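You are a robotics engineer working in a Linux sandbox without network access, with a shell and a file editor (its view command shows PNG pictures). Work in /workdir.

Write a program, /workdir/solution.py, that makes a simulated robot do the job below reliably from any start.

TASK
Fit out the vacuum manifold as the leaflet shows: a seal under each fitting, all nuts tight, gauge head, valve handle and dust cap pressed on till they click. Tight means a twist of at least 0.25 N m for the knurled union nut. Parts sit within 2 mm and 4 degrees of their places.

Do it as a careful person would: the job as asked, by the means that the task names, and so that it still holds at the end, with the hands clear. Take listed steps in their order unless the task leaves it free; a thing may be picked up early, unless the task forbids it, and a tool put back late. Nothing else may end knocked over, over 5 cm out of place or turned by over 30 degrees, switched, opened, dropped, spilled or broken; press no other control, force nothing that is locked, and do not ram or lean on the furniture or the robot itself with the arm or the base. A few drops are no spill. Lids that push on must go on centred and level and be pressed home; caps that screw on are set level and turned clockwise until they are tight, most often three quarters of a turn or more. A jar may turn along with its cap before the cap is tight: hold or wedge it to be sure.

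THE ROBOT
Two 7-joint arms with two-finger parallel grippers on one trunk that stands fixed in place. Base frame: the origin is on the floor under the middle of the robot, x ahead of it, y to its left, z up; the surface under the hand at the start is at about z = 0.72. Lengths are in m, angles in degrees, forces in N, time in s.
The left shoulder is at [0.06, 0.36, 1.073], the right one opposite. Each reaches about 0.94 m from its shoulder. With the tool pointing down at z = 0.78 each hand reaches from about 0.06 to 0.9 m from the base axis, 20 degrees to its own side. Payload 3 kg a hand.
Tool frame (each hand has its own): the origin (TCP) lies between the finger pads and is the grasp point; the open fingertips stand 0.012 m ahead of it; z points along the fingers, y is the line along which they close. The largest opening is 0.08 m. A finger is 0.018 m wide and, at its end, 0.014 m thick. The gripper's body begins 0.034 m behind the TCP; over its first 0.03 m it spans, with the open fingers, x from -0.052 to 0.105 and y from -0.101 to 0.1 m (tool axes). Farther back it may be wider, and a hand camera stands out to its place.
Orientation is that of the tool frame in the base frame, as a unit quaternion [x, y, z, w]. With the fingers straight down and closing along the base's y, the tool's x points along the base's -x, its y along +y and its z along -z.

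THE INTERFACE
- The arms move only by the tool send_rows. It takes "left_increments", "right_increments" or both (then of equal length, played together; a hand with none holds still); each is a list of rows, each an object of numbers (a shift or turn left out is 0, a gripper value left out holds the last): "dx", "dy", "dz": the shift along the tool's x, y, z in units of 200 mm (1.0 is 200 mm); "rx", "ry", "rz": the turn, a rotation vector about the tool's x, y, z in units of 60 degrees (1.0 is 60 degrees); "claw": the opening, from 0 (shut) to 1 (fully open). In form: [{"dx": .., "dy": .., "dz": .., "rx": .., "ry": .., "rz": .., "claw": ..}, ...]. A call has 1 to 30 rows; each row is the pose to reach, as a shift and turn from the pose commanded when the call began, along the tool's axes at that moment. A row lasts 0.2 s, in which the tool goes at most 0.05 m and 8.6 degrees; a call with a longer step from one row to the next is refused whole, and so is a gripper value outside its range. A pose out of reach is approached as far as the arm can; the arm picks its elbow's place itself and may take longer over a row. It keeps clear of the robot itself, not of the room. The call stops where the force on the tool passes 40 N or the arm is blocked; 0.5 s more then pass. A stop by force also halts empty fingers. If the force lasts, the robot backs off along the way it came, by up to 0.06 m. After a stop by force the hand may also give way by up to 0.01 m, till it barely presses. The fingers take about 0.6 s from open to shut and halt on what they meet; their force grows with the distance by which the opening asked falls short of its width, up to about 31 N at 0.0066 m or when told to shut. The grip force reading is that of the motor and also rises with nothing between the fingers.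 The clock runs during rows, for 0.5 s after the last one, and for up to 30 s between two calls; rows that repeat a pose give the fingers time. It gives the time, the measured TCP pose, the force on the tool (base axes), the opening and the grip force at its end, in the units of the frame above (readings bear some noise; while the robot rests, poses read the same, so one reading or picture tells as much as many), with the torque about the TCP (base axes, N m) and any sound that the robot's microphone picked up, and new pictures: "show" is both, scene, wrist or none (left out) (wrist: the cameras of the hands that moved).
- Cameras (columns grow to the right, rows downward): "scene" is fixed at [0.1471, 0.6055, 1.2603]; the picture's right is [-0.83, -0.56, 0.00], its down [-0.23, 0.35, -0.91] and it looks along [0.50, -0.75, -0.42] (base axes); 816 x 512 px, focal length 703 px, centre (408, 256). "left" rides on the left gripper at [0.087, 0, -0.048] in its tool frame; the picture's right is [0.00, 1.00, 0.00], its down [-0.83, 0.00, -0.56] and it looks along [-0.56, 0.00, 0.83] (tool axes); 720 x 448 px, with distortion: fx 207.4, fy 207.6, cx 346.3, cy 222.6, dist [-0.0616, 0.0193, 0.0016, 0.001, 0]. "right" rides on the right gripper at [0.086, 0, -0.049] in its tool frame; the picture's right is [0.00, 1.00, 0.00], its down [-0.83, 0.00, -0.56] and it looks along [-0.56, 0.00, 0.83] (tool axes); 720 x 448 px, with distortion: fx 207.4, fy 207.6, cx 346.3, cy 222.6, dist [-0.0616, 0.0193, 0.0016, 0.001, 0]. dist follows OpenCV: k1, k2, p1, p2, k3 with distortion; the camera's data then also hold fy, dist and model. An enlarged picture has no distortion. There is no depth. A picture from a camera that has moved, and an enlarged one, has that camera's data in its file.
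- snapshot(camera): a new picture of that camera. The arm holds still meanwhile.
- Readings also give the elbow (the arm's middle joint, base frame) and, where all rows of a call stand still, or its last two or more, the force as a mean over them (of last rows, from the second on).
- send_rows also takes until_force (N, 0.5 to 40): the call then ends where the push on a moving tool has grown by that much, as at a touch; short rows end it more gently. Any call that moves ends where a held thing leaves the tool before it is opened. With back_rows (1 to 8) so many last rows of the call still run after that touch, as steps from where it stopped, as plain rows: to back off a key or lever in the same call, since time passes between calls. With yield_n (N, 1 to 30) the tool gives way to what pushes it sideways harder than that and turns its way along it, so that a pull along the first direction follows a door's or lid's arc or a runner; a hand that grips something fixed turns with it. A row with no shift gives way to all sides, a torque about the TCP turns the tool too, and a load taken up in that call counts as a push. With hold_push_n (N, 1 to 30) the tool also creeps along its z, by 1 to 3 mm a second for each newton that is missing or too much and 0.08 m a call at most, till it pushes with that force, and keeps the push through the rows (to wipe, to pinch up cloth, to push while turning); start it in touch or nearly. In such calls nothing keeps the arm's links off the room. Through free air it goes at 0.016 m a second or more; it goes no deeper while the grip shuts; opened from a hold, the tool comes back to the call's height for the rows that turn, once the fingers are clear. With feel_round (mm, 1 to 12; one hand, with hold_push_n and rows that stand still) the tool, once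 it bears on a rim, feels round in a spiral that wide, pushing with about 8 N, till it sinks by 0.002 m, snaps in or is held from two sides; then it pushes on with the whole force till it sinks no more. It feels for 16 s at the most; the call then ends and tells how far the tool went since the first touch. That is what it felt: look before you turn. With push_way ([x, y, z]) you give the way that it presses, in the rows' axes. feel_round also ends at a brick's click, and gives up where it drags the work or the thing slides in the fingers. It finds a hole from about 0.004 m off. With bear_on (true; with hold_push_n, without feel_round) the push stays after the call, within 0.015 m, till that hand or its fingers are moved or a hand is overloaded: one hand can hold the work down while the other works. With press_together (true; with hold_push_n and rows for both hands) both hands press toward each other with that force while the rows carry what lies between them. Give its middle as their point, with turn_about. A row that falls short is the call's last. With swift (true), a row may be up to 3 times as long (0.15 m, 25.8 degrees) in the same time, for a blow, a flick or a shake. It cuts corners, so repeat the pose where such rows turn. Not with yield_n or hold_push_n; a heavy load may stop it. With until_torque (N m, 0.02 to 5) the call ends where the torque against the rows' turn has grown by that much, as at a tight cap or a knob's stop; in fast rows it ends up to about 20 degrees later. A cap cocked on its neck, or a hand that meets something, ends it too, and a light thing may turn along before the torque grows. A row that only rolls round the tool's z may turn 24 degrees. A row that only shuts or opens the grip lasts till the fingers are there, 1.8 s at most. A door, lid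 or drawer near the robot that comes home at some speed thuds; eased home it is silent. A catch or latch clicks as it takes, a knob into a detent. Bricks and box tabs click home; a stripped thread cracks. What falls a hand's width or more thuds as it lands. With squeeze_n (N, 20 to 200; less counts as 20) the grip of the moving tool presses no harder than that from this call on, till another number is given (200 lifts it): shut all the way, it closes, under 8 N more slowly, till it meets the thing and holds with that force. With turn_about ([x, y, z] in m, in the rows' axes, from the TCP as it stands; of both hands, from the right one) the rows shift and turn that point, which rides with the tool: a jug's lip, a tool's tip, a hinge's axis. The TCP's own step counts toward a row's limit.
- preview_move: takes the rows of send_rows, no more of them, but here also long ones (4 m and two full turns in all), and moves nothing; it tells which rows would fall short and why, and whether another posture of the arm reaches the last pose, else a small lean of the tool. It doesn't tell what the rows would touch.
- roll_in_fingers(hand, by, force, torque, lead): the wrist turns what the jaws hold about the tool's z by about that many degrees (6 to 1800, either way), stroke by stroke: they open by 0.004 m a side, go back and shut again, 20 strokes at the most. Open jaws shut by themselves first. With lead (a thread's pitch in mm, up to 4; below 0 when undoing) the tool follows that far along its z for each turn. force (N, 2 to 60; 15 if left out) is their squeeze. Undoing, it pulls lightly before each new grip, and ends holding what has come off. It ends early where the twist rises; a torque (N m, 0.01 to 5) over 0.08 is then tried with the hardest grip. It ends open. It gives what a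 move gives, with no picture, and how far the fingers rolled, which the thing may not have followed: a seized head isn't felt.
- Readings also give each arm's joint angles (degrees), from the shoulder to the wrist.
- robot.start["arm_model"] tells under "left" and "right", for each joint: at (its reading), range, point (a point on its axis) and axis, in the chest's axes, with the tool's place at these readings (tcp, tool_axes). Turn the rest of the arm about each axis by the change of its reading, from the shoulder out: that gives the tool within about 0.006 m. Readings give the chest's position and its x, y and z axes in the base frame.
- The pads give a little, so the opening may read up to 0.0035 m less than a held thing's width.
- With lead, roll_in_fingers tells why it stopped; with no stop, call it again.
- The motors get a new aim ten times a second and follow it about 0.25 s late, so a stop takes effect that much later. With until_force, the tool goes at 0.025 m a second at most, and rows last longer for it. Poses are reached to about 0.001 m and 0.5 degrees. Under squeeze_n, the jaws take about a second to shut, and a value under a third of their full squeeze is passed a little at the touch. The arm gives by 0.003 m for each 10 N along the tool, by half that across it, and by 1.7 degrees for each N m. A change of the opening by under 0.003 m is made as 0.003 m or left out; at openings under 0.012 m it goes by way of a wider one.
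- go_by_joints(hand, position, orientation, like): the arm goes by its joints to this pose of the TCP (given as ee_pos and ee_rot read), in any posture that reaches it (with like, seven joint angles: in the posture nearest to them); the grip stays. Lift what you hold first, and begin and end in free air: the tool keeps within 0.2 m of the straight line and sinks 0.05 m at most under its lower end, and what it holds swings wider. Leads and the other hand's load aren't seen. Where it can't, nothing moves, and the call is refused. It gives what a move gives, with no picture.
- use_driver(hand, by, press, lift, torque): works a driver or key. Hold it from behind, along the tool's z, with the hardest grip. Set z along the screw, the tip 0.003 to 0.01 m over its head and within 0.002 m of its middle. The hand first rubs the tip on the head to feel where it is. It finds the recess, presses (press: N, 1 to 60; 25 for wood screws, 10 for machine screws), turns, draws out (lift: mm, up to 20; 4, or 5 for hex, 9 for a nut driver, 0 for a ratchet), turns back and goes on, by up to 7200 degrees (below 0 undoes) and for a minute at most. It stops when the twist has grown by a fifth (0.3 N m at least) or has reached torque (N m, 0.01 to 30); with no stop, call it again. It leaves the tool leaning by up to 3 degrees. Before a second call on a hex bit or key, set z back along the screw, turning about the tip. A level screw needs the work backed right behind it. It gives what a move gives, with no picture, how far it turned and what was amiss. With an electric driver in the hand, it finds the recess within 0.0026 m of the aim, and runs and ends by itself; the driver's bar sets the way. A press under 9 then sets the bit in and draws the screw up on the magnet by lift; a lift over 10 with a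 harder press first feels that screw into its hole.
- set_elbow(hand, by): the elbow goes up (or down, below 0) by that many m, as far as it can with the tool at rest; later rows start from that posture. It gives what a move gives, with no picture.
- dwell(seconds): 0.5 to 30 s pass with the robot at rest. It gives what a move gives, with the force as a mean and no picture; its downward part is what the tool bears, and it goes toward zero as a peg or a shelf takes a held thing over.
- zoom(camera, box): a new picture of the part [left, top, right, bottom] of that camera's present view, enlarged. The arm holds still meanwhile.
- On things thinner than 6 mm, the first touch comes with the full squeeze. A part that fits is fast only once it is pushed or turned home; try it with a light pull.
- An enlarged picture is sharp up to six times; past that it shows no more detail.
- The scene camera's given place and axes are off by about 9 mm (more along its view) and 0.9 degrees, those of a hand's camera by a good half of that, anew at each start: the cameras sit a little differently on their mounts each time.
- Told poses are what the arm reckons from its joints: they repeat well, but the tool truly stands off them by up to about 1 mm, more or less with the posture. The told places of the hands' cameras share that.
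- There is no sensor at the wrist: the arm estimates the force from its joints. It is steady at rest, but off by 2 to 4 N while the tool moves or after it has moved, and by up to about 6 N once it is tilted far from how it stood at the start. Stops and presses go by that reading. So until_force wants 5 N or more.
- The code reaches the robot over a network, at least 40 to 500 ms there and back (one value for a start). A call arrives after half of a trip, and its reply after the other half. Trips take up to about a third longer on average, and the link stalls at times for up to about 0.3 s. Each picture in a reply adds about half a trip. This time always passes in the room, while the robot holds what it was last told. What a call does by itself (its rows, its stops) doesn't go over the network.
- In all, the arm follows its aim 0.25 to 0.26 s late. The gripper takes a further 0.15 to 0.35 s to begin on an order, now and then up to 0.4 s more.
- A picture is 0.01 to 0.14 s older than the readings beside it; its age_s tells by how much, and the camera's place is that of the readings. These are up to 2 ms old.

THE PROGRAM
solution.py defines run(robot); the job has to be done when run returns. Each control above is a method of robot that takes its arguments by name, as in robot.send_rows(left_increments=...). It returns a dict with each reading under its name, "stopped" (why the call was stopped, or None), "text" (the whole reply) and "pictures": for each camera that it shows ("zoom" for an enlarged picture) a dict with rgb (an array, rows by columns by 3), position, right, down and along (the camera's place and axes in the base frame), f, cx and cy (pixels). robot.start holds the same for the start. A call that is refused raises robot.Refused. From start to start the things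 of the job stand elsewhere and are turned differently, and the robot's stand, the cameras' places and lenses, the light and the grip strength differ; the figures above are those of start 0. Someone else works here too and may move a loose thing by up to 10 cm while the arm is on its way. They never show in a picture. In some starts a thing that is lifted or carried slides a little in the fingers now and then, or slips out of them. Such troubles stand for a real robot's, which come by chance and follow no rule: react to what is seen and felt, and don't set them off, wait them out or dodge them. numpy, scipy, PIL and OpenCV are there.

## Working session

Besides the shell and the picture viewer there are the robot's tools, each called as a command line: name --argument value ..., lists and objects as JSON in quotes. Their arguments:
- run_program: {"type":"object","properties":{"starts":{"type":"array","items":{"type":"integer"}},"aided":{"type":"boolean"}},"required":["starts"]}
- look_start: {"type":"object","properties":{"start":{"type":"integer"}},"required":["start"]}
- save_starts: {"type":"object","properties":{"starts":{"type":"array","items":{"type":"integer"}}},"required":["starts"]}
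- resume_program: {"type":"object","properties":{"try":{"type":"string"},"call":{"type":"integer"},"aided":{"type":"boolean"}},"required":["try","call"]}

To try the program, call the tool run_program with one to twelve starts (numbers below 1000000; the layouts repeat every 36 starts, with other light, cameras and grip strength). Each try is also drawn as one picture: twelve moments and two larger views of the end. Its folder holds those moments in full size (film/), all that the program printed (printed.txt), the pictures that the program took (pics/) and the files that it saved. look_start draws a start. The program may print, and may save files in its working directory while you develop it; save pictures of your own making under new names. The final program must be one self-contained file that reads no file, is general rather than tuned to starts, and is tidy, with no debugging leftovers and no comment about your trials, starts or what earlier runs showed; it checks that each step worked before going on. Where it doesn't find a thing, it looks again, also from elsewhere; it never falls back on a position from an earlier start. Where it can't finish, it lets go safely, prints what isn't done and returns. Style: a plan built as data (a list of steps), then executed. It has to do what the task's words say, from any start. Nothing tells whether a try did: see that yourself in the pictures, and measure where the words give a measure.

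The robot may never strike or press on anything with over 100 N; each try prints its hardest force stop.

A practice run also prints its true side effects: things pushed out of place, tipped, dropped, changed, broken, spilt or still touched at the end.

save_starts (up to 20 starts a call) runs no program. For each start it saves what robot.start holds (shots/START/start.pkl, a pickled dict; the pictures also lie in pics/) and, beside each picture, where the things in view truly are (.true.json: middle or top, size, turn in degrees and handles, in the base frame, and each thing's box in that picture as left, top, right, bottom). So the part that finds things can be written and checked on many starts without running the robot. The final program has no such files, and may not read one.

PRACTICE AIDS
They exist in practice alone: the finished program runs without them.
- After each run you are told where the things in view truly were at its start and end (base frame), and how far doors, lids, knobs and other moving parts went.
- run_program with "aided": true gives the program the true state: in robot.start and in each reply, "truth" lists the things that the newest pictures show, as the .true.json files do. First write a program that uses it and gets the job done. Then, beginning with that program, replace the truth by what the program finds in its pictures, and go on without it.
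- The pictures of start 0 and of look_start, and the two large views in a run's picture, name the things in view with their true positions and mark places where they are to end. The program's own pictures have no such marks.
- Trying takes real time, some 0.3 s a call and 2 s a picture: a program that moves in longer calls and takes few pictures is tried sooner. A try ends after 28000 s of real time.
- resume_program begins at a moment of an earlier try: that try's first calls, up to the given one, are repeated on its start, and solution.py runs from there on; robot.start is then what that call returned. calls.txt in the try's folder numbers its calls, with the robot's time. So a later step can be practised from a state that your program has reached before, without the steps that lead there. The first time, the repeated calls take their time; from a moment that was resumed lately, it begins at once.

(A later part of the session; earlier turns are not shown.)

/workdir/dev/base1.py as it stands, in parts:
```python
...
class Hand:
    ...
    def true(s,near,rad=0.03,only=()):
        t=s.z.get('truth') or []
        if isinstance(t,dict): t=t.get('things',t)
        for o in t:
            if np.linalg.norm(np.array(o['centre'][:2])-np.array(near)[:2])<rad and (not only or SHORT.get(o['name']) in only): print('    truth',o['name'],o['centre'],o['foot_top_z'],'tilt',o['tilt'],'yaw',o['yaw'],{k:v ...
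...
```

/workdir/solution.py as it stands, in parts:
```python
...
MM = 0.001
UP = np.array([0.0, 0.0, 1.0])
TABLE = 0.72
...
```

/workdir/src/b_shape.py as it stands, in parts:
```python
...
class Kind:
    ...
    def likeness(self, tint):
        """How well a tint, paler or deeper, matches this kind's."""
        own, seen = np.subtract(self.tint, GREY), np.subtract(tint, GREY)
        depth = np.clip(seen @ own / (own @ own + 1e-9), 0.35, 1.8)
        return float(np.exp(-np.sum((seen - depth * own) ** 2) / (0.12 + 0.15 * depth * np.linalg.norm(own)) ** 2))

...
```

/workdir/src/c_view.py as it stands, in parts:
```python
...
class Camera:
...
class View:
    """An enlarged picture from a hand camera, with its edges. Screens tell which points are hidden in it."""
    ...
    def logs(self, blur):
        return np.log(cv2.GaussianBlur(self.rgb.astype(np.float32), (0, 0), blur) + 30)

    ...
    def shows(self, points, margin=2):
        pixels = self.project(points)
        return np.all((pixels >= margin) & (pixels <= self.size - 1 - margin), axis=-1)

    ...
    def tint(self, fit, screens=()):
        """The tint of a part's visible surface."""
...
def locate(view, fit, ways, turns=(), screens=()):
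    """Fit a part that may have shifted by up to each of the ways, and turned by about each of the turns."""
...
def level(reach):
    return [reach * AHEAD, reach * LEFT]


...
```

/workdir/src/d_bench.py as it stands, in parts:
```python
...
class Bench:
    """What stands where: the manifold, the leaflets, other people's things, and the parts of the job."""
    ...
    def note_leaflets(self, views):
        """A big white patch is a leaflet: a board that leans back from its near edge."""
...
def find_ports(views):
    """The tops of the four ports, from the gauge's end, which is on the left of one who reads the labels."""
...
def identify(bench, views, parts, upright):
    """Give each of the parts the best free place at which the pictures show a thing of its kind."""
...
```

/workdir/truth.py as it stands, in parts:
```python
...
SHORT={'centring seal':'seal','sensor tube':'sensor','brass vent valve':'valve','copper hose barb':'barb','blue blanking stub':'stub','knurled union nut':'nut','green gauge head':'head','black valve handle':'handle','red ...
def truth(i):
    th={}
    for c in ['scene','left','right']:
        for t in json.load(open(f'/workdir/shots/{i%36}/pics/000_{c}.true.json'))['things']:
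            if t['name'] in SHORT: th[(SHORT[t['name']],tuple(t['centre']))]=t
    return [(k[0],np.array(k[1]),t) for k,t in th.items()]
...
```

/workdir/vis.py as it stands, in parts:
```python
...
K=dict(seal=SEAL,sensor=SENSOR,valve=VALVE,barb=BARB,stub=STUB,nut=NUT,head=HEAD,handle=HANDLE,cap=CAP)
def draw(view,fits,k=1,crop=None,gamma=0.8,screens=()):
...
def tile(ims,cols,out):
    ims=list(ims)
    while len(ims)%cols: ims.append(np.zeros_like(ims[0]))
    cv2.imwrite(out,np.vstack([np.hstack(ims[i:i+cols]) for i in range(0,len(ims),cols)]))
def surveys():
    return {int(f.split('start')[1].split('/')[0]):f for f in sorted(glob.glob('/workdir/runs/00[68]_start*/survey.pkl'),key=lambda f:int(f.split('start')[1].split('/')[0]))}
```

```bash
cd /workdir; cat src/c_view.py
```

```text
# ---------------------------------------------------------------- pictures

@dataclass
class Fit:
    shape: Shape
    base: np.ndarray
    axis: np.ndarray
    score: float = 0.0  # the share of the visible outline that lies on edges
    share: float = 1.0  # the share of the outline that is visible

    @property
    def centre(self):
        return self.base + self.shape.middle * self.axis

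    def turned(self, axis):
        return Fit(self.shape, self.centre - self.shape.middle * axis, axis)


@dataclass
class Camera:
    mount: np.ndarray = field(default_factory=lambda: np.zeros(6))  # its shift and turn from where it is told to be
    table: np.ndarray = None                                        # the log colour that the table has in its pictures


class View:
    """An enlarged picture from a hand camera, with its edges. Screens tell which points are hidden in it."""

    def __init__(self, picture, camera, screens=()):
        self.rgb, self.camera, self.screens = picture["rgb"], camera, list(screens)
        self.f, self.centre = picture["f"], np.array([picture["cx"], picture["cy"]]) - 0.5
        self.told_axes = Rotation.from_matrix(np.array([picture[k] for k in ("right", "down", "along")]).T).as_matrix()
        self.told_eye = np.array(picture["position"], float)
        self.size = np.array(self.rgb.shape[1::-1])
        self.remount(camera.mount)
        self.find_edges()

    def remount(self, mount):
        """Correct the told camera pose by a shift and a turn in the camera's own axes."""
        self.eye = self.told_eye + self.told_axes @ mount[:3]
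        self.axes = self.told_axes @ spin(mount[3:])

    def logs(self, blur):
        return np.log(cv2.GaussianBlur(self.rgb.astype(np.float32), (0, 0), blur) + 30)

    def find_edges(self):
        image = self.logs(0.9)
        gx = cv2.Scharr(image, -1, 1, 0, scale=1 / 32)
        gy = cv2.Scharr(image, -1, 0, 1, scale=1 / 32)
        xx, yy, xy = (gx * gx).sum(2), (gy * gy).sum(2), (gx * gy).sum(2)
        strength = np.sqrt(np.hypot(xx - yy, 2 * xy))
        angle = 0.5 * np.arctan2(2 * xy, xx - yy)
        floor = max(0.008, 2.6 * float(np.percentile(strength, 35)))
        nx, ny = np.cos(angle), np.sin(angle)
        cols, rows = np.meshgrid(*(np.arange(n, dtype=np.float32) for n in self.size))
        ahead = cv2.remap(strength, cols + nx, rows + ny, cv2.INTER_LINEAR, borderValue=9)
        behind = cv2.remap(strength, cols - nx, rows - ny, cv2.INTER_LINEAR, borderValue=9)
        crest = (strength > floor) & (strength >= ahead) & (strength > behind)
        s, a, b = strength[crest], ahead[crest], behind[crest]
        self.normals = np.column_stack([nx[crest], ny[crest]]).astype(float)
        self.edges = np.column_stack([cols[crest], rows[crest]]) + self.normals * (0.5 * (a - b) / (2 * s - a - b))[:, None]
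        self.weights = s * s / (s * s + (1.8 * floor) ** 2)
        self.tree = cKDTree(self.edges)
        self.grain = np.zeros(strength.shape + (2,), np.float32)
        self.grain[crest] = self.weights[:, None] * np.column_stack([np.cos(2 * angle[crest]), np.sin(2 * angle[crest])])
        self.blurred = (None, None)

    def project(self, points):
        local = (points - self.eye) @ self.axes
        return local[..., :2] / np.maximum(local[..., 2:], 1e-3) * self.f + self.centre

    def on_level(self, pixels, z):
        flat = (np.asarray(pixels, float) - self.centre) / self.f
        rays = np.concatenate([flat, np.ones(flat.shape[:-1] + (1,))], axis=-1) @ self.axes.T
        return self.eye + rays * ((z - self.eye[2]) / np.minimum(rays[..., 2:], -0.05))

    def shows(self, points, margin=2):
        pixels = self.project(points)
        return np.all((pixels >= margin) & (pixels <= self.size - 1 - margin), axis=-1)

    def clear(self, points, screens=()):
        """Which points are in the picture and not hidden."""
        keep = self.shows(points)
        for screen in (*self.screens, *screens):
            keep[keep] = ~screen(points[keep], self.eye)
        return keep

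    def pixel(self, point):
        """The size of a pixel at a point."""
        return max((point - self.eye) @ self.axes[:, 2], 0.02) / self.f

    def trace(self, fit, step, screens=()):
        """A part's outline where the picture can show it: points, pixels, normals, and the share that is left."""
        points, tangents = fit.shape.outline(fit.base, fit.axis, self.eye, step)
        keep = self.clear(points, screens)
        pixels = self.project(points[keep])
        run = self.project(points[keep] + 1e-5 * tangents[keep]) - pixels
        run /= np.linalg.norm(run, axis=1, keepdims=True) + 1e-12
        return points[keep], pixels, run[:, ::-1] * [-1, 1], float(keep.mean())

    def match(self, pixels, normals, gate):
        """For each outline point, how far along its normal the nearest edge of like direction lies, and its weight."""
        far, index = self.tree.query(pixels, k=10, distance_upper_bound=gate + 1.0)
        index = np.minimum(index, len(self.edges) - 1)
        far = np.where(np.abs(np.einsum("nkc,nc->nk", self.normals[index], normals)) > 0.92, far, np.inf)
        rows, best = np.arange(len(pixels)), far.argmin(axis=1)
        chosen = index[rows, best]
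        gap = np.sum((self.edges[chosen] - pixels) * normals, axis=1)
        return gap, np.isfinite(far[rows, best]) * np.clip(1 - (gap / gate) ** 2, 0, 1) ** 2 * self.weights[chosen]

    def sweep(self, fit, shifts, blur, screens=()):
        """The shift of a part at which edges of like direction, blurred by so many pixels, best cover its outline."""
        points, _, normals, share = self.trace(fit, max(1.5 * MM, 4 * self.pixel(fit.base)), screens)
        if len(points) < 12:
            return Fit(fit.shape, fit.base, fit.axis, 0.0, share)
        if self.blurred[0] != blur:
            self.blurred = blur, cv2.GaussianBlur(self.grain, (0, 0), blur) * (2.5 * blur)
        wanted = np.column_stack([normals[:, 0] ** 2 - normals[:, 1] ** 2, 2 * normals[:, 0] * normals[:, 1]]).astype(np.float32)
        local = ((points - self.eye) @ self.axes).astype(np.float32)
        scores = []
        for chunk in np.array_split((shifts @ self.axes).astype(np.float32), len(shifts) // 1000 + 1):
            scale = np.float32(self.f) / np.maximum(local[:, 2] + chunk[:, 2:], 1e-3)
            cols, rows = ((local[:, k] + chunk[:, k:k + 1]) * scale + np.float32(self.centre[k]) for k in (0, 1))
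            found = cv2.remap(self.blurred[1], cols, rows, cv2.INTER_LINEAR)
            scores.append(np.clip(found[..., 0] * wanted[:, 0] + found[..., 1] * wanted[:, 1], -0.3, 1.0).mean(axis=1))
        scores = np.concatenate(scores)
        return Fit(fit.shape, fit.base + shifts[scores.argmax()], fit.axis, float(scores.max()), share)

    def tint(self, fit, screens=()):
        """The tint of a part's visible surface."""
        points = fit.shape.surface(fit.base, fit.axis)[::13]
        points = points[self.clear(points, [fit.shape.screen(fit.base, fit.axis), *screens])]
        if not len(points):
            return GREY
        cols, rows = np.round(self.project(points)).astype(int).T
        red, green, blue = np.median(np.log(self.rgb[rows, cols] + 30.0), axis=0) - self.camera.table
        return red - green, blue - green


def settle(views, fit, ways, turns=(), screens=(), gates=(3.0, 2.2, 1.6, 1.2, 1.2)):
    """Draw a part's outline onto the nearest edges. Ways and turns are the shifts and rotation vectors that it may well take."""
    ways, turns = np.reshape(ways, (-1, 3)), np.radians(np.reshape(turns, (-1, 3)))
    moved = np.zeros(len(ways) + len(turns))
    for gate in gates:
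        stiffness, pull, weights, shares = np.eye(len(moved)), -moved, [], []
        for view in views:
            points, pixels, normals, share = view.trace(fit, max(0.7 * MM, 2.5 * view.pixel(fit.base)), screens)
            shares.append(share)
            if len(points) < 12:
                continue
            gap, weight = view.match(pixels, normals, gate)
            motions = [*ways, *(np.cross(turn, points - fit.centre) for turn in turns)]
            slopes = np.array([np.sum((view.project(points + 0.01 * m) - pixels) * normals, axis=1) / 0.01 for m in motions])
            stiffness, pull = stiffness + slopes * weight @ slopes.T / 1.5 ** 2, pull + slopes * weight @ gap / 1.5 ** 2
            weights.append(weight)
        if not weights:
            return Fit(fit.shape, fit.base, fit.axis, 0.0, 0.0)
        change = np.linalg.solve(stiffness, pull)
        moved += change
        axis = spin(np.degrees(change[len(ways):] @ turns)) @ fit.axis
        fit = Fit(fit.shape, fit.centre + change[:len(ways)] @ ways - fit.shape.middle * axis, axis,
                  float(np.concatenate(weights).mean()), max(shares))
    return fit


def best(fits):
    return max(fits, key=lambda fit: fit.score * min(1.0, 0.3 + fit.share * 1.4))


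def locate(view, fit, ways, turns=(), screens=()):
    """Fit a part that may have shifted by up to each of the ways, and turned by about each of the turns."""
    pixel = view.pixel(fit.centre)
    sight = unit(fit.centre - view.eye)
    reaches = np.linalg.norm(ways, axis=1)
    directions = np.array(ways) / reaches[:, None]
    seen = np.maximum(np.linalg.norm(np.cross(directions, sight), axis=1), fit.shape.radius / np.linalg.norm(fit.centre - view.eye))
    blur = max(1.5, round(float(np.max(reaches * seen)) / pixel / 24, 1))
    shifts = lattice(*zip(directions, reaches, 1.4 * blur * pixel / seen))
    axes = [spin(np.array(signs) @ np.reshape(turns, (-1, 3))) @ fit.axis for signs in itertools.product((0, -1, 1), repeat=len(turns))]
    fit = best(view.sweep(Fit(shape, fit.base, fit.axis).turned(axis), shifts, blur, screens)
               for axis in axes for shape in fit.shape.variants(3))
    shifts = lattice(*zip(directions, np.minimum(reaches, 1.5 * blur * pixel / seen), 1.2 * pixel / seen))
    fit = best(view.sweep(Fit(shape, fit.base, fit.axis), shifts, 1.2, screens) for shape in fit.shape.variants(8))
    return settle([view], fit, ways, turns, screens)


def level(reach):
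    return [reach * AHEAD, reach * LEFT]


def facing(view, point, reach, depth):
    """Ways across and along the line of sight."""
    sight = unit(point - view.eye)
    return [reach * way for way in across(sight)] + [depth * sight]
```

```bash
cd /workdir; cat src/d_bench.py; cat t9.py; cat vis.py
```

```text
# ---------------------------------------------------------------- the bench

PITCH = 78 * MM
PORT_TOP = TABLE + 76 * MM
SPOT = 48 * MM


@dataclass(eq=False)
class Part:
    kind: Kind
    fit: Fit = None    # where it is; None while it is lost or in a hand
    port: int = None   # the port that it is fitted to


class Relief:
    """Heights over the bench, on a grid of millimetres."""

    ORIGIN = np.array([0.15, -0.95])
    SIZE = (1050, 1550)

    def __init__(self, heights):
        self.heights = heights

    @classmethod
    def grid(cls, every=1):
        xs, ys = (cls.ORIGIN[k] + np.arange(0, cls.SIZE[k], every) * MM for k in (0, 1))
        return np.stack(np.broadcast_arrays(xs[:, None], ys, TABLE), axis=-1).astype(np.float32)

    def cells(self, points):
        return tuple(np.clip((points[..., k] - self.ORIGIN[k]) / MM + 0.5, 0, self.SIZE[k] - 1).astype(int) for k in (0, 1))

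    def at(self, points):
        return self.heights[self.cells(points)]

    def add(self, fit):
        points = fit.shape.surface(fit.base, fit.axis)
        np.maximum.at(self.heights, self.cells(points), points[:, 2].astype(np.float32))

    def widened(self, margin):
        size = 2 * round(margin / MM) + 1
        return Relief(cv2.dilate(self.heights, cv2.getStructuringElement(cv2.MORPH_ELLIPSE, (size, size))))

    def screen(self, points, eye):
        ray = unit(eye - points)
        steps = points[:, None] + ray[:, None] * np.linspace(4 * MM, 0.15, 40)[:, None]
        return np.any((self.at(steps) > steps[..., 2] + 2 * MM) & (steps[..., 2] < eye[2]), axis=1)


class Bench:
    """What stands where: the manifold, the leaflets, other people's things, and the parts of the job."""

    def __init__(self, ports):
        self.ports = ports
        self.along = unit(ports[0] - ports[-1])
        self.front = np.cross(UP, self.along)
        self.parts = [Part(kind) for kind in STOCK]
        self.fixed = self.manifold()
        self.strange = np.zeros(Relief.SIZE, bool)

    def manifold(self):
        offset = Relief.grid() - self.ports.mean(axis=0).astype(np.float32)
        along, front = np.abs(offset @ self.along) / MM, offset @ self.front / MM

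        def tube(radius, length):
            return (33 + np.sqrt(np.maximum(radius ** 2 - front ** 2, 0))) * (np.abs(front) <= radius) * (along <= length)

        heights = 6.0 * (along <= 161) * (front <= 52) * (front >= -39)
        heights = np.maximum(heights, 11 * (np.abs(along - 150) <= 6) * ((np.abs(front - 42) <= 6) | (np.abs(front + 29) <= 6)))
        heights = np.maximum(heights, 33 * (np.abs(along - 78) <= 10) * (np.abs(front) <= 28))
        heights = np.maximum(heights, np.maximum(tube(20, 155), tube(24, 156) * (along >= 147)))
        relief = Relief((TABLE + heights * MM).astype(np.float32))
        for port in self.ports:
            relief.add(Fit(PORT, port, UP))
        return relief

    def relief(self, without=(), strange=0.075):
        """The bench with the parts on it. Strange things are taken to be so high."""
        relief = Relief(np.maximum(self.fixed.heights, np.float32(TABLE) + self.strange * np.float32(strange)))
        for part in self.parts:
            if part.fit and part not in without:
                relief.add(part.fit)
        return relief

    def missing(self):
        return [part for part in self.parts if not part.fit]

    def loose(self):
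        return [part for part in self.parts if part.fit and part.port is None]

    def note_leaflets(self, views):
        """A big white patch is a leaflet: a board that leans back from its near edge."""
        grid = Relief.grid(3)
        white, seen = np.zeros((2, *grid.shape[:2]))
        for view in views:
            above = view.logs(1.0) - view.camera.table
            mask = cv2.morphologyEx((above.min(axis=2) > 0.3).astype(np.uint8), cv2.MORPH_CLOSE, np.ones((7, 7), np.uint8))
            white += cv2.remap(mask, view.project(grid).astype(np.float32), None, cv2.INTER_NEAREST) * view.shows(grid)
            seen += view.shows(grid)
        behind = (grid - self.ports[0]) @ self.front < -0.05
        mask = cv2.morphologyEx(((white > 0.6 * seen) & behind).astype(np.uint8), cv2.MORPH_OPEN, np.ones((3, 3), np.uint8))
        count, labels, stats, _ = cv2.connectedComponentsWithStats(cv2.dilate(mask, np.ones((5, 5), np.uint8)))
        self.feet = []
        for label in range(1, count):
            if stats[label, cv2.CC_STAT_AREA] * (3 * MM) ** 2 > 0.005:
                self.add_board(grid[(labels == label) & (mask > 0)].astype(float))

    def add_board(self, patch):
        hull = patch[ConvexHull(patch[:, :2]).vertices]
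        runs = np.roll(hull, -1, axis=0) - hull
        backs = np.cross(UP, unit(runs))
        k = np.argmax(np.linalg.norm(runs, axis=1) * (backs @ self.front < -0.94))
        foot = patch[(patch - hull[k]) @ backs[k] < 0.02]
        reach = (foot - hull[k]) @ unit(runs[k])
        offset = Relief.grid() - hull[k].astype(np.float32)
        along, back = offset @ unit(runs[k]), offset @ backs[k] + 3 * MM
        inside = (along > reach.min() - 4 * MM) & (along < reach.max() + 4 * MM) & (back > 0) & (back < 0.2)
        self.feet.append((hull[k] + reach.min() * unit(runs[k]), hull[k] + reach.max() * unit(runs[k])))
        np.maximum(self.fixed.heights, TABLE + inside * np.minimum(2.1 * back + 3 * MM, 0.27), out=self.fixed.heights, casting="unsafe")

    def note_strangers(self, views):
        """Mark what has crisp edges in the pictures, is no painted line, and is none of the known things."""
        grid = Relief.grid(2)
        odd, yellow, seen = np.zeros((3, *grid.shape[:2]))
        for view in views:
            crisp = cv2.morphologyEx((np.linalg.norm(view.grain, axis=2) > 0.7).astype(np.uint8), cv2.MORPH_CLOSE, np.ones((13, 13), np.uint8))
            _, labels, stats, _ = cv2.connectedComponentsWithStats(1 - crisp, connectivity=4)
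            filled = (labels == 0) | (stats[labels, cv2.CC_STAT_AREA] * view.pixel(view.on_level(view.size / 2, TABLE)) ** 2 < 0.008)
            red, _, blue = (view.logs(1.0) - view.camera.table).transpose(2, 0, 1)
            pixels, shown = view.project(grid).astype(np.float32), view.shows(grid)
            odd += cv2.remap(filled.astype(np.uint8), pixels, None, cv2.INTER_NEAREST) * shown
            yellow += cv2.remap((red - blue > 0.25).astype(np.uint8), pixels, None, cv2.INTER_NEAREST) * shown
            seen += shown
        paint = cv2.morphologyEx((yellow > 0.3 * seen).astype(np.uint8), cv2.MORPH_CLOSE, np.ones((31, 1), np.uint8))
        paint = cv2.dilate(cv2.morphologyEx(paint, cv2.MORPH_OPEN, np.ones((101, 1), np.uint8)), np.ones((7, 7), np.uint8))
        known = self.relief().widened(14 * MM).heights[::2, ::2] > TABLE + MM
        mask = ((odd > 0.6 * seen) & ~known & (paint == 0)).astype(np.uint8)
        mask = cv2.morphologyEx(mask, cv2.MORPH_OPEN, np.ones((6, 6), np.uint8))
        self.strange = cv2.resize(mask, Relief.SIZE[::-1], interpolation=cv2.INTER_NEAREST) > 0


def busy_spots(views, z, takes, wanted=None):
    """The middles of the squares on a level in which there are edges, each with the views that show it from nearest."""
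    spots = {}
    for view in views:
        points = view.on_level(view.edges, z + 8 * MM)
        counts = view.weights if wanted is None else view.weights * wanted(view, points)
        squares, which = np.unique(np.floor(points[:, :2] / SPOT).astype(int), axis=0, return_inverse=True)
        for square, count in zip(squares, np.bincount(which.ravel(), counts)):
            middle = np.append((square + 0.5) * SPOT, z)
            if count * view.pixel(middle) > 12 * MM and view.shows(middle):
                whole = view.shows(middle, SPOT / view.pixel(middle))
                spots.setdefault(tuple(square), []).append((apart(view.eye, middle) - whole, middle, view))
    return [(middle, view) for shown in spots.values() for _, middle, view in sorted(shown, key=lambda s: s[0])[:takes]]


def scan(spots, shape, axes, keep):
    """The best distinct places for a shape that rests on the spots' level with one of the axes: pairs of fit and view."""
    found = []
    for (middle, view), axis in itertools.product(spots, axes):
        step = max(2.6 * view.pixel(middle), 2 * MM)
        shifts = lattice((AHEAD, SPOT / 2 + MM, step), (LEFT, SPOT / 2 + MM, step))
        base = middle + UP * (shape.lift(axis) + shape.lowest) - shape.middle * axis * [1, 1, 0]
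        blur = round(step / view.pixel(middle) / 1.3 * 2) / 2
        found.append((best(view.sweep(Fit(variant, base, axis), shifts, blur) for variant in shape.variants(3)), view))
    chosen = []
    for fit, view in sorted(found, key=lambda pair: -pair[0].score * pair[0].share):
        if len(chosen) < keep and not any(apart(fit.centre, other.centre) < 6 * MM and fit.axis @ other.axis > 0.95 for other, _ in chosen):
            chosen.append((fit, view))
    return chosen


def find_ports(views):
    """The tops of the four ports, from the gauge's end, which is on the left of one who reads the labels."""
    fits = [settle([view], fit, level(3 * MM)) for fit, view in scan(busy_spots(views, PORT_TOP, 1), PORT, [UP], 20)]
    rows = []
    for first, last in itertools.permutations(fits, 2):
        if first.base[1] > last.base[1] and abs(apart(first.base, last.base) - 3 * PITCH) < 0.015:
            row = np.linspace(first.base, last.base, 4)
            scores = [max((fit.score for fit in fits if apart(fit.base, port) < 8 * MM), default=0) for port in row]
            rows.append((sum(scores), row))
    score, row = max(rows, key=lambda pair: pair[0], default=(0, None))
    return row if score > 0.9 else None


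def identify(bench, views, parts, upright):
    """Give each of the parts the best free place at which the pictures show a thing of its kind."""
    relief = bench.relief(strange=0)
    screens, known = [relief.screen], relief.widened(3 * MM)

    def unexplained(view, points):
        rays = [view.on_level(view.edges, TABLE + height * MM) for height in range(0, 140, 6)]
        return ~np.any([known.at(ray) > ray[:, 2] + MM for ray in rays], axis=0)

    spots = busy_spots(views, TABLE, 2, unexplained)
    sightings = []
    for kind in dict.fromkeys(part.kind for part in parts):
        for fit, view in scan(spots, kind.shape, [UP] if upright else kind.resting_axes(), 8 + 2 * STOCK.count(kind)):
            turns = [] if abs(fit.axis[2]) > 0.9 else [8 * UP]
            fit = locate(view, fit, level(3 * MM), turns, screens)
            if fit.score > 0.2 and fit.share > 0.3:
                fit = settle([other for other in views if other.shows(fit.centre)], fit, level(2 * MM), turns, screens, (2.0, 1.5, 1.5))
                sightings.append((fit.score * kind.likeness(view.tint(fit, screens)), kind, fit))
    for score, kind, fit in sorted(sightings, key=lambda s: -s[0]):
        waiting = [part for part in parts if part.kind is kind and not part.fit]
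        free = all(apart(fit.centre, other.fit.centre) > 0.7 * (fit.shape.radius + other.fit.shape.radius) for other in bench.loose())
        bench.log.append((kind.name, round(score, 2), fit.base.round(3), bool(waiting), free))
        if waiting and free and score > 0.27:
            waiting[0].fit = fit

from vis import *
from truth import truth
import sys
M=pickle.load(open('mounts.pkl','rb')); ims=[]
for i,f in surveys().items():
    if len(sys.argv)>1 and str(i) not in sys.argv[1:]: continue
    D=pickle.load(open(f,'rb')); T=truth(i); cams={s:Camera(M[i,s]) for s in ('left','right')}
    t=time.time(); V=[View(z,cams[s]) for s,z,r in D]
    for c in cams.values(): c.table=np.median(np.vstack([v.logs(1)[::4,::4].reshape(-1,3) for v in V if v.camera is c]),axis=0)
    P=find_ports([v for v in V if v.camera is cams['right']]); t1=time.time()
    b=Bench(P); b.log=[]; b.note_leaflets(V); t2=time.time()
    identify(b,V,b.parts,True); spots=b.missing()
    if spots: identify(b,V,b.missing(),True)
    t3=time.time(); b.note_strangers(V)
    miss=[n for n,c,_ in T if not any(p.fit and p.kind is K[n] and apart(p.fit.base,c)<0.004 for p in b.parts)]
    extra=[(p.kind.name,p.fit.base[:2].round(3)) for p in b.parts if p.fit and not any(p.kind is K[n] and apart(p.fit.base,c)<0.004 for n,c,_ in T)]
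    acc=[l[1] for l in b.log if l[3] and l[4] and l[1]>0.27]; rej=max([l for l in b.log if l[4] and not(l[3] and l[1]>0.27)],key=lambda l:l[1],default=None)
    print(i,'%.0f %.0f %.0f %.0fs'%(t1-t,t2-t1,t3-t2,time.time()-t3),len(spots),'pitch %.1f'%(apart(P[0],P[3])/3/MM),'n',len(b.loose()),'miss',miss,'extra',extra,'low',min(acc),'rej',rej and rej[:3],'feet',[(a[:2].round(2).tolist(),round(float(apart(a,c)),2)) for a,c in b.feet],flush=True)
    b.fixed0=None; pickle.dump(dict(P=P,fixed=b.fixed.heights.astype(np.float32),strange=b.strange,parts=[(p.kind.name,p.fit.base,p.fit.axis) for p in b.parts if p.fit]),open(f'v/bench{i}.pkl','wb'))
    h=b.relief().heights; im=cv2.applyColorMap(np.clip(np.sqrt(np.maximum(h-TABLE,0)/0.27)*255,0,255).astype(np.uint8),cv2.COLORMAP_TURBO)[::-1,::-1]
    im=cv2.resize(im,(400,271),interpolation=cv2.INTER_AREA); cv2.putText(im,str(i),(5,20),0,0.6,(255,255,255),2); ims.append(im)
tile(ims,4,'v/a.png')
import glob,pickle,json,time
for _f in sorted(glob.glob('/workdir/src/*.py')): exec(compile(open(_f).read(),_f,'exec'))
np.set_printoptions(precision=4, suppress=True, linewidth=170)
K=dict(seal=SEAL,sensor=SENSOR,valve=VALVE,barb=BARB,stub=STUB,nut=NUT,head=HEAD,handle=HANDLE,cap=CAP)
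def draw(view,fits,k=1,crop=None,gamma=0.8,screens=()):
    im=(255*(view.rgb[...,::-1]/255.)**gamma).astype(np.uint8)
    im=cv2.resize(im,None,fx=k,fy=k,interpolation=cv2.INTER_CUBIC)
    allp=[]
    for f in fits:
        p,px,n,_=view.trace(f,max(0.7*MM,3*view.pixel(f.base)),screens)
        if not len(p): continue
        g,w=view.match(px,n,1.2); allp.append(px)
        for q,ww in zip(px,w):
            cv2.circle(im,tuple(np.round(((q+0.5)*k-0.5)*8).astype(int)),8 if k>1 else 5,(0,255,0) if ww>0.2 else (255,0,255),-1,cv2.LINE_AA,3)
    if crop:
        c=((np.vstack(allp).min(0)+np.vstack(allp).max(0))/2*k)
        im=cv2.getRectSubPix(im,crop,tuple(float(x) for x in c))
    return im
def tile(ims,cols,out):
    ims=list(ims)
    while len(ims)%cols: ims.append(np.zeros_like(ims[0]))
    cv2.imwrite(out,np.vstack([np.hstack(ims[i:i+cols]) for i in range(0,len(ims),cols)]))
def surveys():
    return {int(f.split('start')[1].split('/')[0]):f for f in sorted(glob.glob('/workdir/runs/00[68]_start*/survey.pkl'),key=lambda f:int(f.split('start')[1].split('/')[0]))}
```

```bash
cd /workdir; cat dev/base1.py; echo -------; cat dev/e11.py; echo ------; cat truth.py; ls runs; ls runs/016_*; ls shots | head -50
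```

```text
import pickle, time, json
np.set_printoptions(precision=4, suppress=True, linewidth=160)
MOUNT={'right':np.r_[1.15*MM,3.19*MM,-7.08*MM,0.62,0.59,0.05],'left':np.r_[3.45*MM,7.4*MM,7.13*MM,0.33,0.35,0.18]}
SHORT={'centring seal':'seal','sensor tube':'sensor','brass vent valve':'valve','copper hose barb':'barb','blue blanking stub':'stub','knurled union nut':'nut','green gauge head':'head','black valve handle':'handle','red dust cap':'cap'}
def down(yaw=0.0, lean=0.0):
    R0 = np.array([[-1.,0,0],[0,1,0],[0,0,-1]])
    return spin([0,0,yaw]) @ R0 @ spin([0,-lean,0])
CAM={}
class Hand:
    def __init__(s, robot, side):
        s.robot, s.side = robot, side
        s.take(robot.start); s.cp, s.cR = s.p.copy(), s.R.copy()
    def take(s, r):
        s.r = r
        s.p = np.array(r[s.side+'_ee_pos']); s.R = Rotation.from_quat(r[s.side+'_ee_rot']).as_matrix()
        s.f = np.array(r[s.side+'_force']); s.t=np.array(r[s.side+'_torque']); s.w = r[s.side+'_opening']; s.q=np.array(r[s.side+'_joint angles'])
        return r
    def rows(s, p, R, step=0.045, astep=8.0, claw=None):
        d = s.cR.T @ (np.array(p)-s.cp); rv = rotation_vector(s.cR.T @ R)
        n = max(1, int(np.ceil(max(np.linalg.norm(d)/step, np.linalg.norm(rv)/astep))))
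        out=[]
        for k in range(1,n+1):
            a=d*k/n/0.2; b=rv*k/n/60
            row=dict(dx=a[0],dy=a[1],dz=a[2],rx=b[0],ry=b[1],rz=b[2])
            if claw is not None: row['claw']=claw
            out.append({k:float(v) for k,v in row.items()})
        return out
    def sync(s): s.cp,s.cR=s.p.copy(),s.R.copy()
    def send(s,rows,**kw):
        r=s.take(s.robot.send_rows(**{s.side+'_increments':rows}, **kw)); s.sync(); return r
    def move(s, p, R=None, step=0.045, astep=8.0, claw=None, **kw):
        R = s.cR if R is None else R
        rows=s.rows(p,R,step,astep,claw)
        assert len(rows)<=30
        r=s.take(s.robot.send_rows(**{s.side+'_increments':rows}, **kw))
        if r['stopped']: s.sync()
        else: s.cp,s.cR=np.array(p,float),R.copy()
        return r
    def claw(s,w,**kw): return s.move(s.cp,claw=w/0.08,**kw)
    def aim(s,p,R=None,**kw):
        s.move(p,R,**kw)
        for k in range(2):
            e=np.array(p)-s.p
            if np.linalg.norm(e)>0.0003: s.move(s.cp+e)
    def rep(s, tag=''):
        extra=[l for l in s.r['text'].split('\n') if not l.startswith(('right joints','left joints','stops so far','time','left_','right_','chest','truth','picture','{','['))]
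        print(tag, 't',s.r['time'],'p',s.p,'e',((s.p-s.cp)*1000).round(1),'yaw %.1f'%np.degrees(np.arctan2(-s.R[1,0],-s.R[0,0])),'tilt',np.degrees(s.R[:2,2]).round(1),'f',s.f,'tq',s.t,'w',s.w,' | '.join(extra)[:420])
    def zoom_at(s, X, half=60):
        off=np.array([0.087,0,-0.048]); ax=np.array([[0,1,0],[-0.826,0,-0.5637],[-0.5637,0,0.826]]).T
        Rc=s.R@ax; pc=s.p+s.R@off
        K=np.array([[207.4,0,346.3],[0,207.6,222.6],[0,0,1]])
        uv=cv2.projectPoints(((np.array(X)-pc)@Rc).reshape(1,3),np.zeros(3),np.zeros(3),K,np.array([-0.0616,0.0193,0.0016,0.001,0]))[0].ravel()
        hv=half*448/720
        r=s.robot.zoom(camera=s.side,box=[int(uv[0]-half),int(uv[1]-hv),int(uv[0]+half),int(uv[1]+hv)])
        s.z=r
        return View(r['pictures']['zoom'],MOUNT[s.side])
    def true(s,near,rad=0.03,only=()):
        t=s.z.get('truth') or []
        if isinstance(t,dict): t=t.get('things',t)
        for o in t:
            if np.linalg.norm(np.array(o['centre'][:2])-np.array(near)[:2])<rad and (not only or SHORT.get(o['name']) in only): print('    truth',o['name'],o['centre'],o['foot_top_z'],'tilt',o['tilt'],'yaw',o['yaw'],{k:v for k,v in o.items() if k not in('name','centre','foot_top_z','tilt','yaw','box','size')})
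def find(h,name,X,z=TABLE,yaw=0,up=0.085,reach=8):
    X=np.array([X[0],X[1],z]); sh=SHAPES[name]
    h.move(X+[0,0,up+sh.height/2]+down(yaw)[:,0]*0.02,down(yaw))
    v=h.zoom_at(X+UP*sh.height/2,62)
    b,a,sc,_=locate(v,sh,X,reach=reach*MM,depth=3*MM)
    b=v.on_level(v.project(b),z); b,a,sc,_=v.settle(sh,b,UP,[2*MM,2*MM,0.01*MM])
    print('found',name,b,round(sc,2)); return b

def pick(h,name,X,tip,wide,yaw=0):
    for k in range(2):
        b=find(h,name,X,yaw=yaw)
        h.move(b+[0,0,max(0.05,SHAPES[name].height+0.03)],claw=wide/0.08)
        h.move(b+[0,0,tip+0.012],until_force=10); h.claw(0); h.rep('grip '+name)
        off=b-h.p
        h.move([h.cp[0],h.cp[1],0.90])
        if h.w>0.004: return off
        h.zoom_at(b,200)
        X=min((o['centre'] for o in h.z['truth'] if SHORT.get(o['name'])==name),key=lambda c:np.linalg.norm(c-b))
def put(h,name,off,seat,lift,force,yaw=0,beyond=0.004):
    h.move([*(seat-off)[:2],0.90],down(yaw))
    h.aim(seat-off+[0,0,lift]); h.rep('above')
    v=h.zoom_at(seat+[0,0,0.01],70)
    h.move(h.cp-[0,0,lift+beyond],step=max(0.002,lift/25),until_force=force); h.rep('down'); print('   left to go',(h.p+off-seat)*1000)
-------
def run(robot):
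    R=Hand(robot,'right'); L=Hand(robot,'left'); out=[]
    L.move([0.55,0.22,1.10],down(-90,56))
    for yaw,lean,claw in ((-90,0,1),(0,0,1),(0,0,0),(90,0,0.5),(180,0,0.5),(180,-35,0.5)):
        R.move([0.60,-0.12,0.93],down(yaw,lean),claw=claw); R.rep(str(yaw))
        r=robot.zoom(camera='left',box=[186,130,506,330]); out.append((r['pictures']['zoom'],{k:v for k,v in r.items() if k not in('pictures','text')}))
    pickle.dump(out,open('hand.pkl','wb'))
    for yaw,lean in ((180,-35),(180,-20),(150,-30),(210,-30),(0,20)):
      for z in (0.735,0.82):
        lo,hi=0.7,1.0
        for k in range(7):
            m=(lo+hi)/2
            rows=R.rows([0.06+m*0.95,-0.36+m*0.3122,z],down(yaw,lean),0.1,20)
            t=robot.preview_move(right_increments=rows)
            if 'every row is in reach' in t['text']: lo=m
            else: hi=m; last=t['text']
        print(yaw,lean,z,round(lo,4))
    print(last[:900])
------
import json,numpy as np
SHORT={'centring seal':'seal','sensor tube':'sensor','brass vent valve':'valve','copper hose barb':'barb','blue blanking stub':'stub','knurled union nut':'nut','green gauge head':'head','black valve handle':'handle','red dust cap':'cap'}
def truth(i):
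    th={}
    for c in ['scene','left','right']:
        for t in json.load(open(f'/workdir/shots/{i%36}/pics/000_{c}.true.json'))['things']:
            if t['name'] in SHORT: th[(SHORT[t['name']],tuple(t['centre']))]=t
    return [(k[0],np.array(k[1]),t) for k,t in th.items()]
if __name__=='__main__':
    H=dict(seal=.734,sensor=.765,valve=.752,barb=.765,stub=.752,nut=.745,head=.76,handle=.737,cap=.742)
    def reach(z,th):
        th=np.radians(th); wz=z+.207*np.cos(th)-.088*np.sin(th)
        return np.sqrt(.7194**2-(1.073-wz)**2)+.088*np.cos(th)+.207*np.sin(th)
    for i in range(36):
        out=[]
        for n,c,t in truth(i):
            d=min(np.hypot(c[0]-.06,c[1]-s*.36) for s in (1,-1))
            need=next((a for a in range(0,50) if reach(H[n],a)>d+0.003),99)
            if need: out.append(f'{n}({c[0]:.3f},{c[1]:.3f}) lean {need}')
            if t['tilt']: out.append(f'[tilt {n} {t["tilt"]}]')
        print(i,out)
003_start7
004_start0
005_start0
006_start0
006_start1
006_start10
006_start11
006_start2
006_start3
006_start4
006_start5
006_start6
006_start7
006_start8
006_start9
007_start0
008_start14
008_start17
008_start21
008_start22
008_start23
008_start24
008_start30
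008_start31
008_start34
009_start0
010_start0
011_start0
012_start0
013_start0
014_start0
015_start0
016_start0
calls.txt
film
film.png
hand.pkl
pics
printed.txt
solution.py
0
1
10
11
12
13
14
15
16
17
18
19
2
20
21
22
23
24
25
26
27
28
29
3
30
31
32
33
34
35
4
5
6
7
8
9
```

View /workdir/start0/pics/000_scene.png

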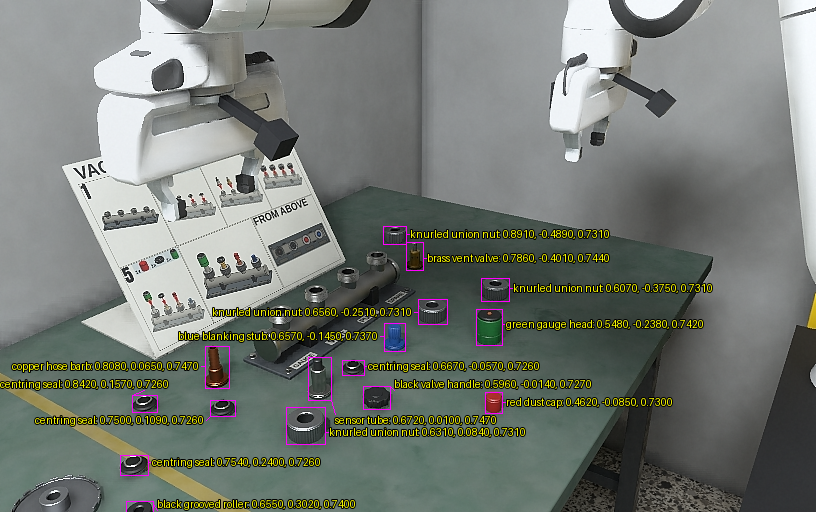

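```bash
cd /workdir; cat > t10.py <<'EOF'
from vis import *
from truth import truth
import json
im=np.full((700,1200,3),255,np.uint8)
def px(c): return (int(600-c[1]*800),int(900-c[0]*800))
col=dict(seal=(0,0,0),sensor=(150,150,150),valve=(0,200,200),barb=(0,100,200),stub=(255,0,0),nut=(100,100,100),head=(0,180,0),handle=(200,0,200),cap=(0,0,255))
allp=[]
for i in range(36):
    T=truth(i)
    for n,c,t in T:
        cv2.circle(im,px(c),4,col[n],-1); allp.append(c)
    oth={}
    for c in ['scene','left','right']:
        for t in json.load(open(f'/workdir/shots/{i}/pics/000_{c}.true.json'))['things']:
            from truth import SHORT
            if t['name'] not in SHORT: oth[(t['name'],tuple(t['centre']))]=t
    for (n,c),t in oth.items(): cv2.drawMarker(im,px(c),(0,140,255),cv2.MARKER_CROSS,8)
    if i<2: print([(n,c,t['size']) for (n,c),t in oth.items()])
    print(i,len(T),end='; ')
for x in np.arange(0.3,1.11,0.1): cv2.line(im,px((x,0.75)),px((x,-0.75)),(220,220,220)); cv2.putText(im,'%.1f'%x,(0,px((x,0))[1]),0,0.5,(0,0,0))
for y in np.arange(-0.7,0.71,0.1): cv2.line(im,px((0.3,y)),px((1.1,y)),(220,220,220)); cv2.putText(im,'%.1f'%y,(px((0,y))[0],690),0,0.5,(0,0,0))
for s in (1,-1): cv2.circle(im,px((0.06,0.36*s)),int(0.795*800),(0,200,0))
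cv2.imwrite('v/a.png',im); allp=np.array(allp); print(allp.min(0),allp.max(0))
EOF
python3 t10.py
```

```text
[('black grooved roller', (0.655, 0.302, 0.74), [0.024, 0.023, 0.04])]
0 15; [('black grooved roller', (0.555, 0.302, 0.74), [0.024, 0.023, 0.04])]
1 15; 2 15; 3 15; 4 15; 5 15; 6 15; 7 15; 8 15; 9 15; 10 15; 11 15; 12 15; 13 15; 14 15; 15 15; 16 15; 17 15; 18 15; 19 15; 20 15; 21 15; 22 15; 23 15; 24 15; 25 15; 26 15; 27 15; 28 15; 29 15; 30 15; 31 15; 32 15; 33 15; 34 15; 35 15; [ 0.339 -0.67   0.726] [0.904 0.252 0.747]
```

View /workdir/v/a.png

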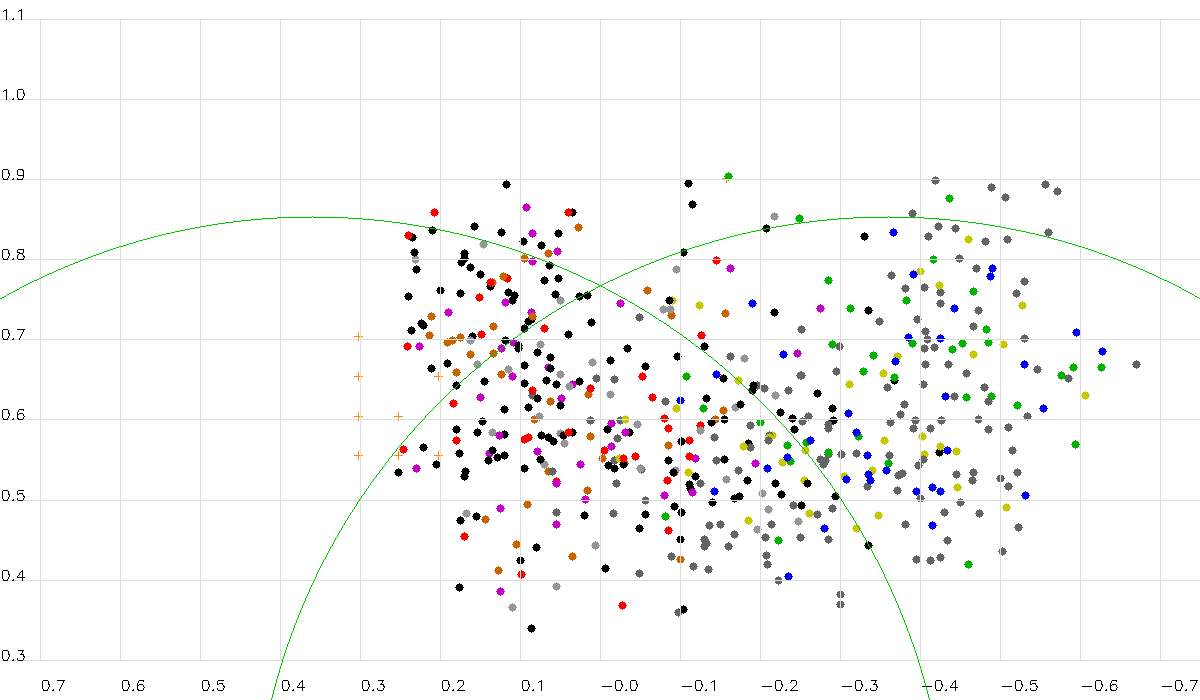

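```bash
cd /workdir; cat t8.py; cat runs/015_start0/printed.txt | cut -c1-330 | head -60
```

```text
from vis import *
from truth import truth
mounts={}; stats={}
for i,f in surveys().items():
    D=pickle.load(open(f,'rb')); T=truth(i)
    for side in ('left','right'):
        V=[View(z,np.zeros(6)) for s,z,r in D if s==side]; obs=[]
        for v in V:
            for n,c,t in T:
                g=Fit(K[n].shape,np.array([c[0],c[1],TABLE]),UP)
                if n in('nut','seal','head','cap','valve') and v.shows(g.centre,30):
                    ft=locate(v,g,level(0.018))
                    if ft.score>0.25: obs.append((v,g.centre+UP*g.shape.middle*0.6,v.project(ft.centre+UP*g.shape.middle*0.6)))
        def res(x):
            for v in V: v.remount(np.r_[x[:3]*MM,x[3:]])
            return np.r_[np.concatenate([v.project(P)-px for v,P,px in obs]),x[:3]/6,x[3:]/0.5]
        s=least_squares(res,np.zeros(6),loss='cauchy'); res(s.x); mounts[i,side]=np.r_[s.x[:3]*MM,s.x[3:]]
        for v in V:
            tab=np.median(v.logs(1)[::4,::4].reshape(-1,3),axis=0)
            for n,c,t in T:
                g=Fit(K[n].shape,np.array([c[0],c[1],TABLE]),UP)
                if v.shows(g.centre,30):
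                    ft=locate(v,g,level(0.003)); col=v.colour(ft)-tab
                    stats.setdefault(n,[]).append([ft.score,col[0]-col[1],col[2]-col[1],col[1],tab[0]-tab[1],tab[2]-tab[1]])
    print(i,end=' ',flush=True)
pickle.dump(mounts,open('mounts.pkl','wb')); print()
print(np.std([m*[1e3,1e3,1e3,1,1,1] for m in mounts.values()],axis=0))
for n,s in stats.items(): print(n,len(s),*[np.percentile(np.array(s)[:,k],[2,15,50,85,98]).round(2) for k in range(4)])
print(np.percentile(np.array(stats['nut'])[:,4:],[2,15,50,85,98],axis=0).T)
time: 268.4
left_ee_pos: [0.3999, 0.35, 1.0504]
left_ee_rot: [0.0, 1.0, 0.0, 0.0]
left_force: [-1.3, 1.9, 0.6]
left_torque: [-0.11, -0.05, 0.1]
left_opening: 0.0799
left_grasp_force: 0.0
left_joint angles: [4.2, -36.5, -2.4, 156.2, -1.7, 60.3, 3.1]
left_elbow: [-0.061, 0.372, 1.376]
right_ee_pos: [0.7762, -0.1108, 0.8533]
right_ee_rot: [0.0, 1.0, 0.003, 0.005]
right_force: [-3.1, -3.0, 21.0]
right_torque: [0.06, -0.18, 0.06]
right_opening: 0.034
right_grasp_force: 30.8
right_joint angles: [18.6, 52.7, 0.9, 70.2, -0.7, 56.4, 19.4]
right_elbow: [0.3452, -0.2629, 1.199]
right joints allow a turn about the tool's z of: [110.0, -250.0]
chest position: [-0.0005, -0.0, 1.0728]
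chest axes: [[1.0, 0.0, 0.0006], [0.0, 1.0, 0.0], [-0.0006, 0.0, 1.0]]
stops so far: 1, the hardest at 40 N
dict_keys(['stopped', 'text', 'time', 'left_ee_pos', 'left_ee_rot', 'left_force', 'left_torque', 'left_opening', 'left_grasp_force', 'left_joint angles', 'left_elbow', 'right_ee_pos', 'right_ee_rot', 'right_force', 'right_torque', 'right_opening', 'right_grasp_force', 'right_joint angles', 'right_elbow', "right joints allow a tu
push t 269.3 p [ 0.7764 -0.1108  0.8531] e [ 0.2  0.  -0.2] yaw -0.0 tilt [0.7 0.3] f [-5.2 -3.9 24.1] tq [ 0.08 -0.2   0.07] w 0.034 
    truth black valve handle [0.775, -0.111, 0.845] [0.838, 0.853] tilt 0 yaw 113.0 {}
push t 270.7 p [ 0.7765 -0.1109  0.8514] e [ 0.3 -0.1 -1.9] yaw -0.0 tilt [0.7 0.3] f [-6.6 -4.7 24.2] tq [-0.04 -0.2   0.06] w 0.034 heard: snap
    truth black valve handle [0.775, -0.111, 0.844] [0.837, 0.852] tilt 0 yaw 113.0 {}
push t 272.0 p [ 0.7765 -0.1108  0.8514] e [ 0.3  0.  -1.9] yaw 0.1 tilt [0.8 0.2] f [-7.6 -4.5 27.6] tq [-0.02 -0.14  0.06] w 0.034 
    truth black valve handle [0.775, -0.111, 0.844] [0.837, 0.852] tilt 0 yaw 112.0 {}
push t 273.4 p [ 0.7765 -0.1108  0.8514] e [ 0.3  0.  -1.9] yaw 0.1 tilt [0.8 0.2] f [-9.3 -5.1 31. ] tq [-0.02 -0.12  0.06] w 0.034 
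    truth black valve handle [0.775, -0.111, 0.844] [0.837, 0.852] tilt 0 yaw 112.0 {}
push t 274.8 p [ 0.7765 -0.1108  0.8513] e [ 0.3  0.  -2. ] yaw 0.1 tilt [0.9 0.2] f [-11.2  -5.7  34.3] tq [-0.04 -0.11  0.07] w 0.034 
    truth black valve handle [0.775, -0.111, 0.844] [0.837, 0.852] tilt 0 yaw 112.0 {}
push t 276.1 p [ 0.7765 -0.1108  0.8513] e [ 0.3  0.  -2. ] yaw 0.1 tilt [0.9 0.2] f [-13.1  -6.4  37.6] tq [-0.05 -0.1   0.08] w 0.034 
    truth black valve handle [0.775, -0.111, 0.844] [0.837, 0.852] tilt 0 yaw 112.0 {}
open t 278.5 p [ 0.7764 -0.1108  0.8511] e [-0.1  0.  -0.2] yaw 0.1 tilt [0.9 0.2] f [-1.2  0.1  1.4] tq [ 0.07 -0.32 -0.04] w 0.0498 
    truth black valve handle [0.775, -0.111, 0.844] [0.837, 0.852] tilt 0 yaw 113.0 {}
```

```bash
cd /workdir; cat > t11.py <<'EOF'
from vis import *
from truth import truth
M=pickle.load(open('mounts.pkl','rb')); S=surveys(); ims=[]
for i,name in ((30,'handle'),(31,'cap')):
    D=pickle.load(open(S[i],'rb')); T=truth(i); cams={s:Camera(M[i,s]) for s in ('left','right')}
    V=[View(z,cams[s]) for s,z,r in D]
    for c in cams.values(): c.table=np.median(np.vstack([v.logs(1)[::4,::4].reshape(-1,3) for v in V if v.camera is c]),axis=0)
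    c=[c for n,c,_ in T if n==name][0]; k=K[name]; print(i,name,c)
    for v in V:
        if v.shows(c):
            f=locate(v,Fit(k.shape,np.r_[c[:2],TABLE],UP),level(4*MM)); t=v.tint(f)
            print('  ',v.eye,f.base,round(f.score,2),round(f.share,2),np.round(t,2),round(k.likeness(t),2))
            ims.append(draw(v,[f],3,(300,300)))
    P=find_ports([v for v in V if v.camera is cams['right']]); b=Bench(P); b.log=[]; b.note_leaflets(V); identify(b,V,b.parts,True)
    print([l for l in b.log if l[0]==name][:4], b.feet, P)
tile(ims,4,'v/a.png')
EOF
python3 t11.py
```

```text
30 handle [0.798 0.085 0.727]
   [0.6749 0.1178 1.0887] [0.7973 0.0846 0.72  ] 0.37 1.0 [0.11 0.08] 0.85
   [ 0.6801 -0.1883  1.0926] [0.7974 0.0833 0.72  ] 0.42 1.0 [0.1  0.07] 0.93
   [ 0.5209 -0.187   1.0922] [0.7957 0.0827 0.72  ] 0.41 0.66 [0.09 0.07] 0.95
[] [(array([0.882, 0.457, 0.72 ]), array([0.882, 0.4  , 0.72 ])), (array([0.924 , 0.0763, 0.72  ]), array([ 0.9183, -0.335 ,  0.72  ]))] [[ 0.7745 -0.0333  0.796 ]
 [ 0.7746 -0.1111  0.796 ]
 [ 0.7746 -0.1888  0.796 ]
 [ 0.7747 -0.2666  0.796 ]]
31 cap [0.859 0.207 0.73 ]
   [0.6719 0.1197 1.103 ] [0.8584 0.2069 0.72  ] 0.42 1.0 [0.76 0.03] 1.0
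[] [(array([0.879, 0.469, 0.72 ]), array([0.879, 0.403, 0.72 ])), (array([0.9065, 0.1208, 0.72  ]), array([ 0.9356, -0.2907,  0.72  ]))] [[ 0.7746 -0.0325  0.796 ]
 [ 0.7745 -0.1108  0.796 ]
 [ 0.7744 -0.1892  0.796 ]
 [ 0.7742 -0.2675  0.796 ]]
```

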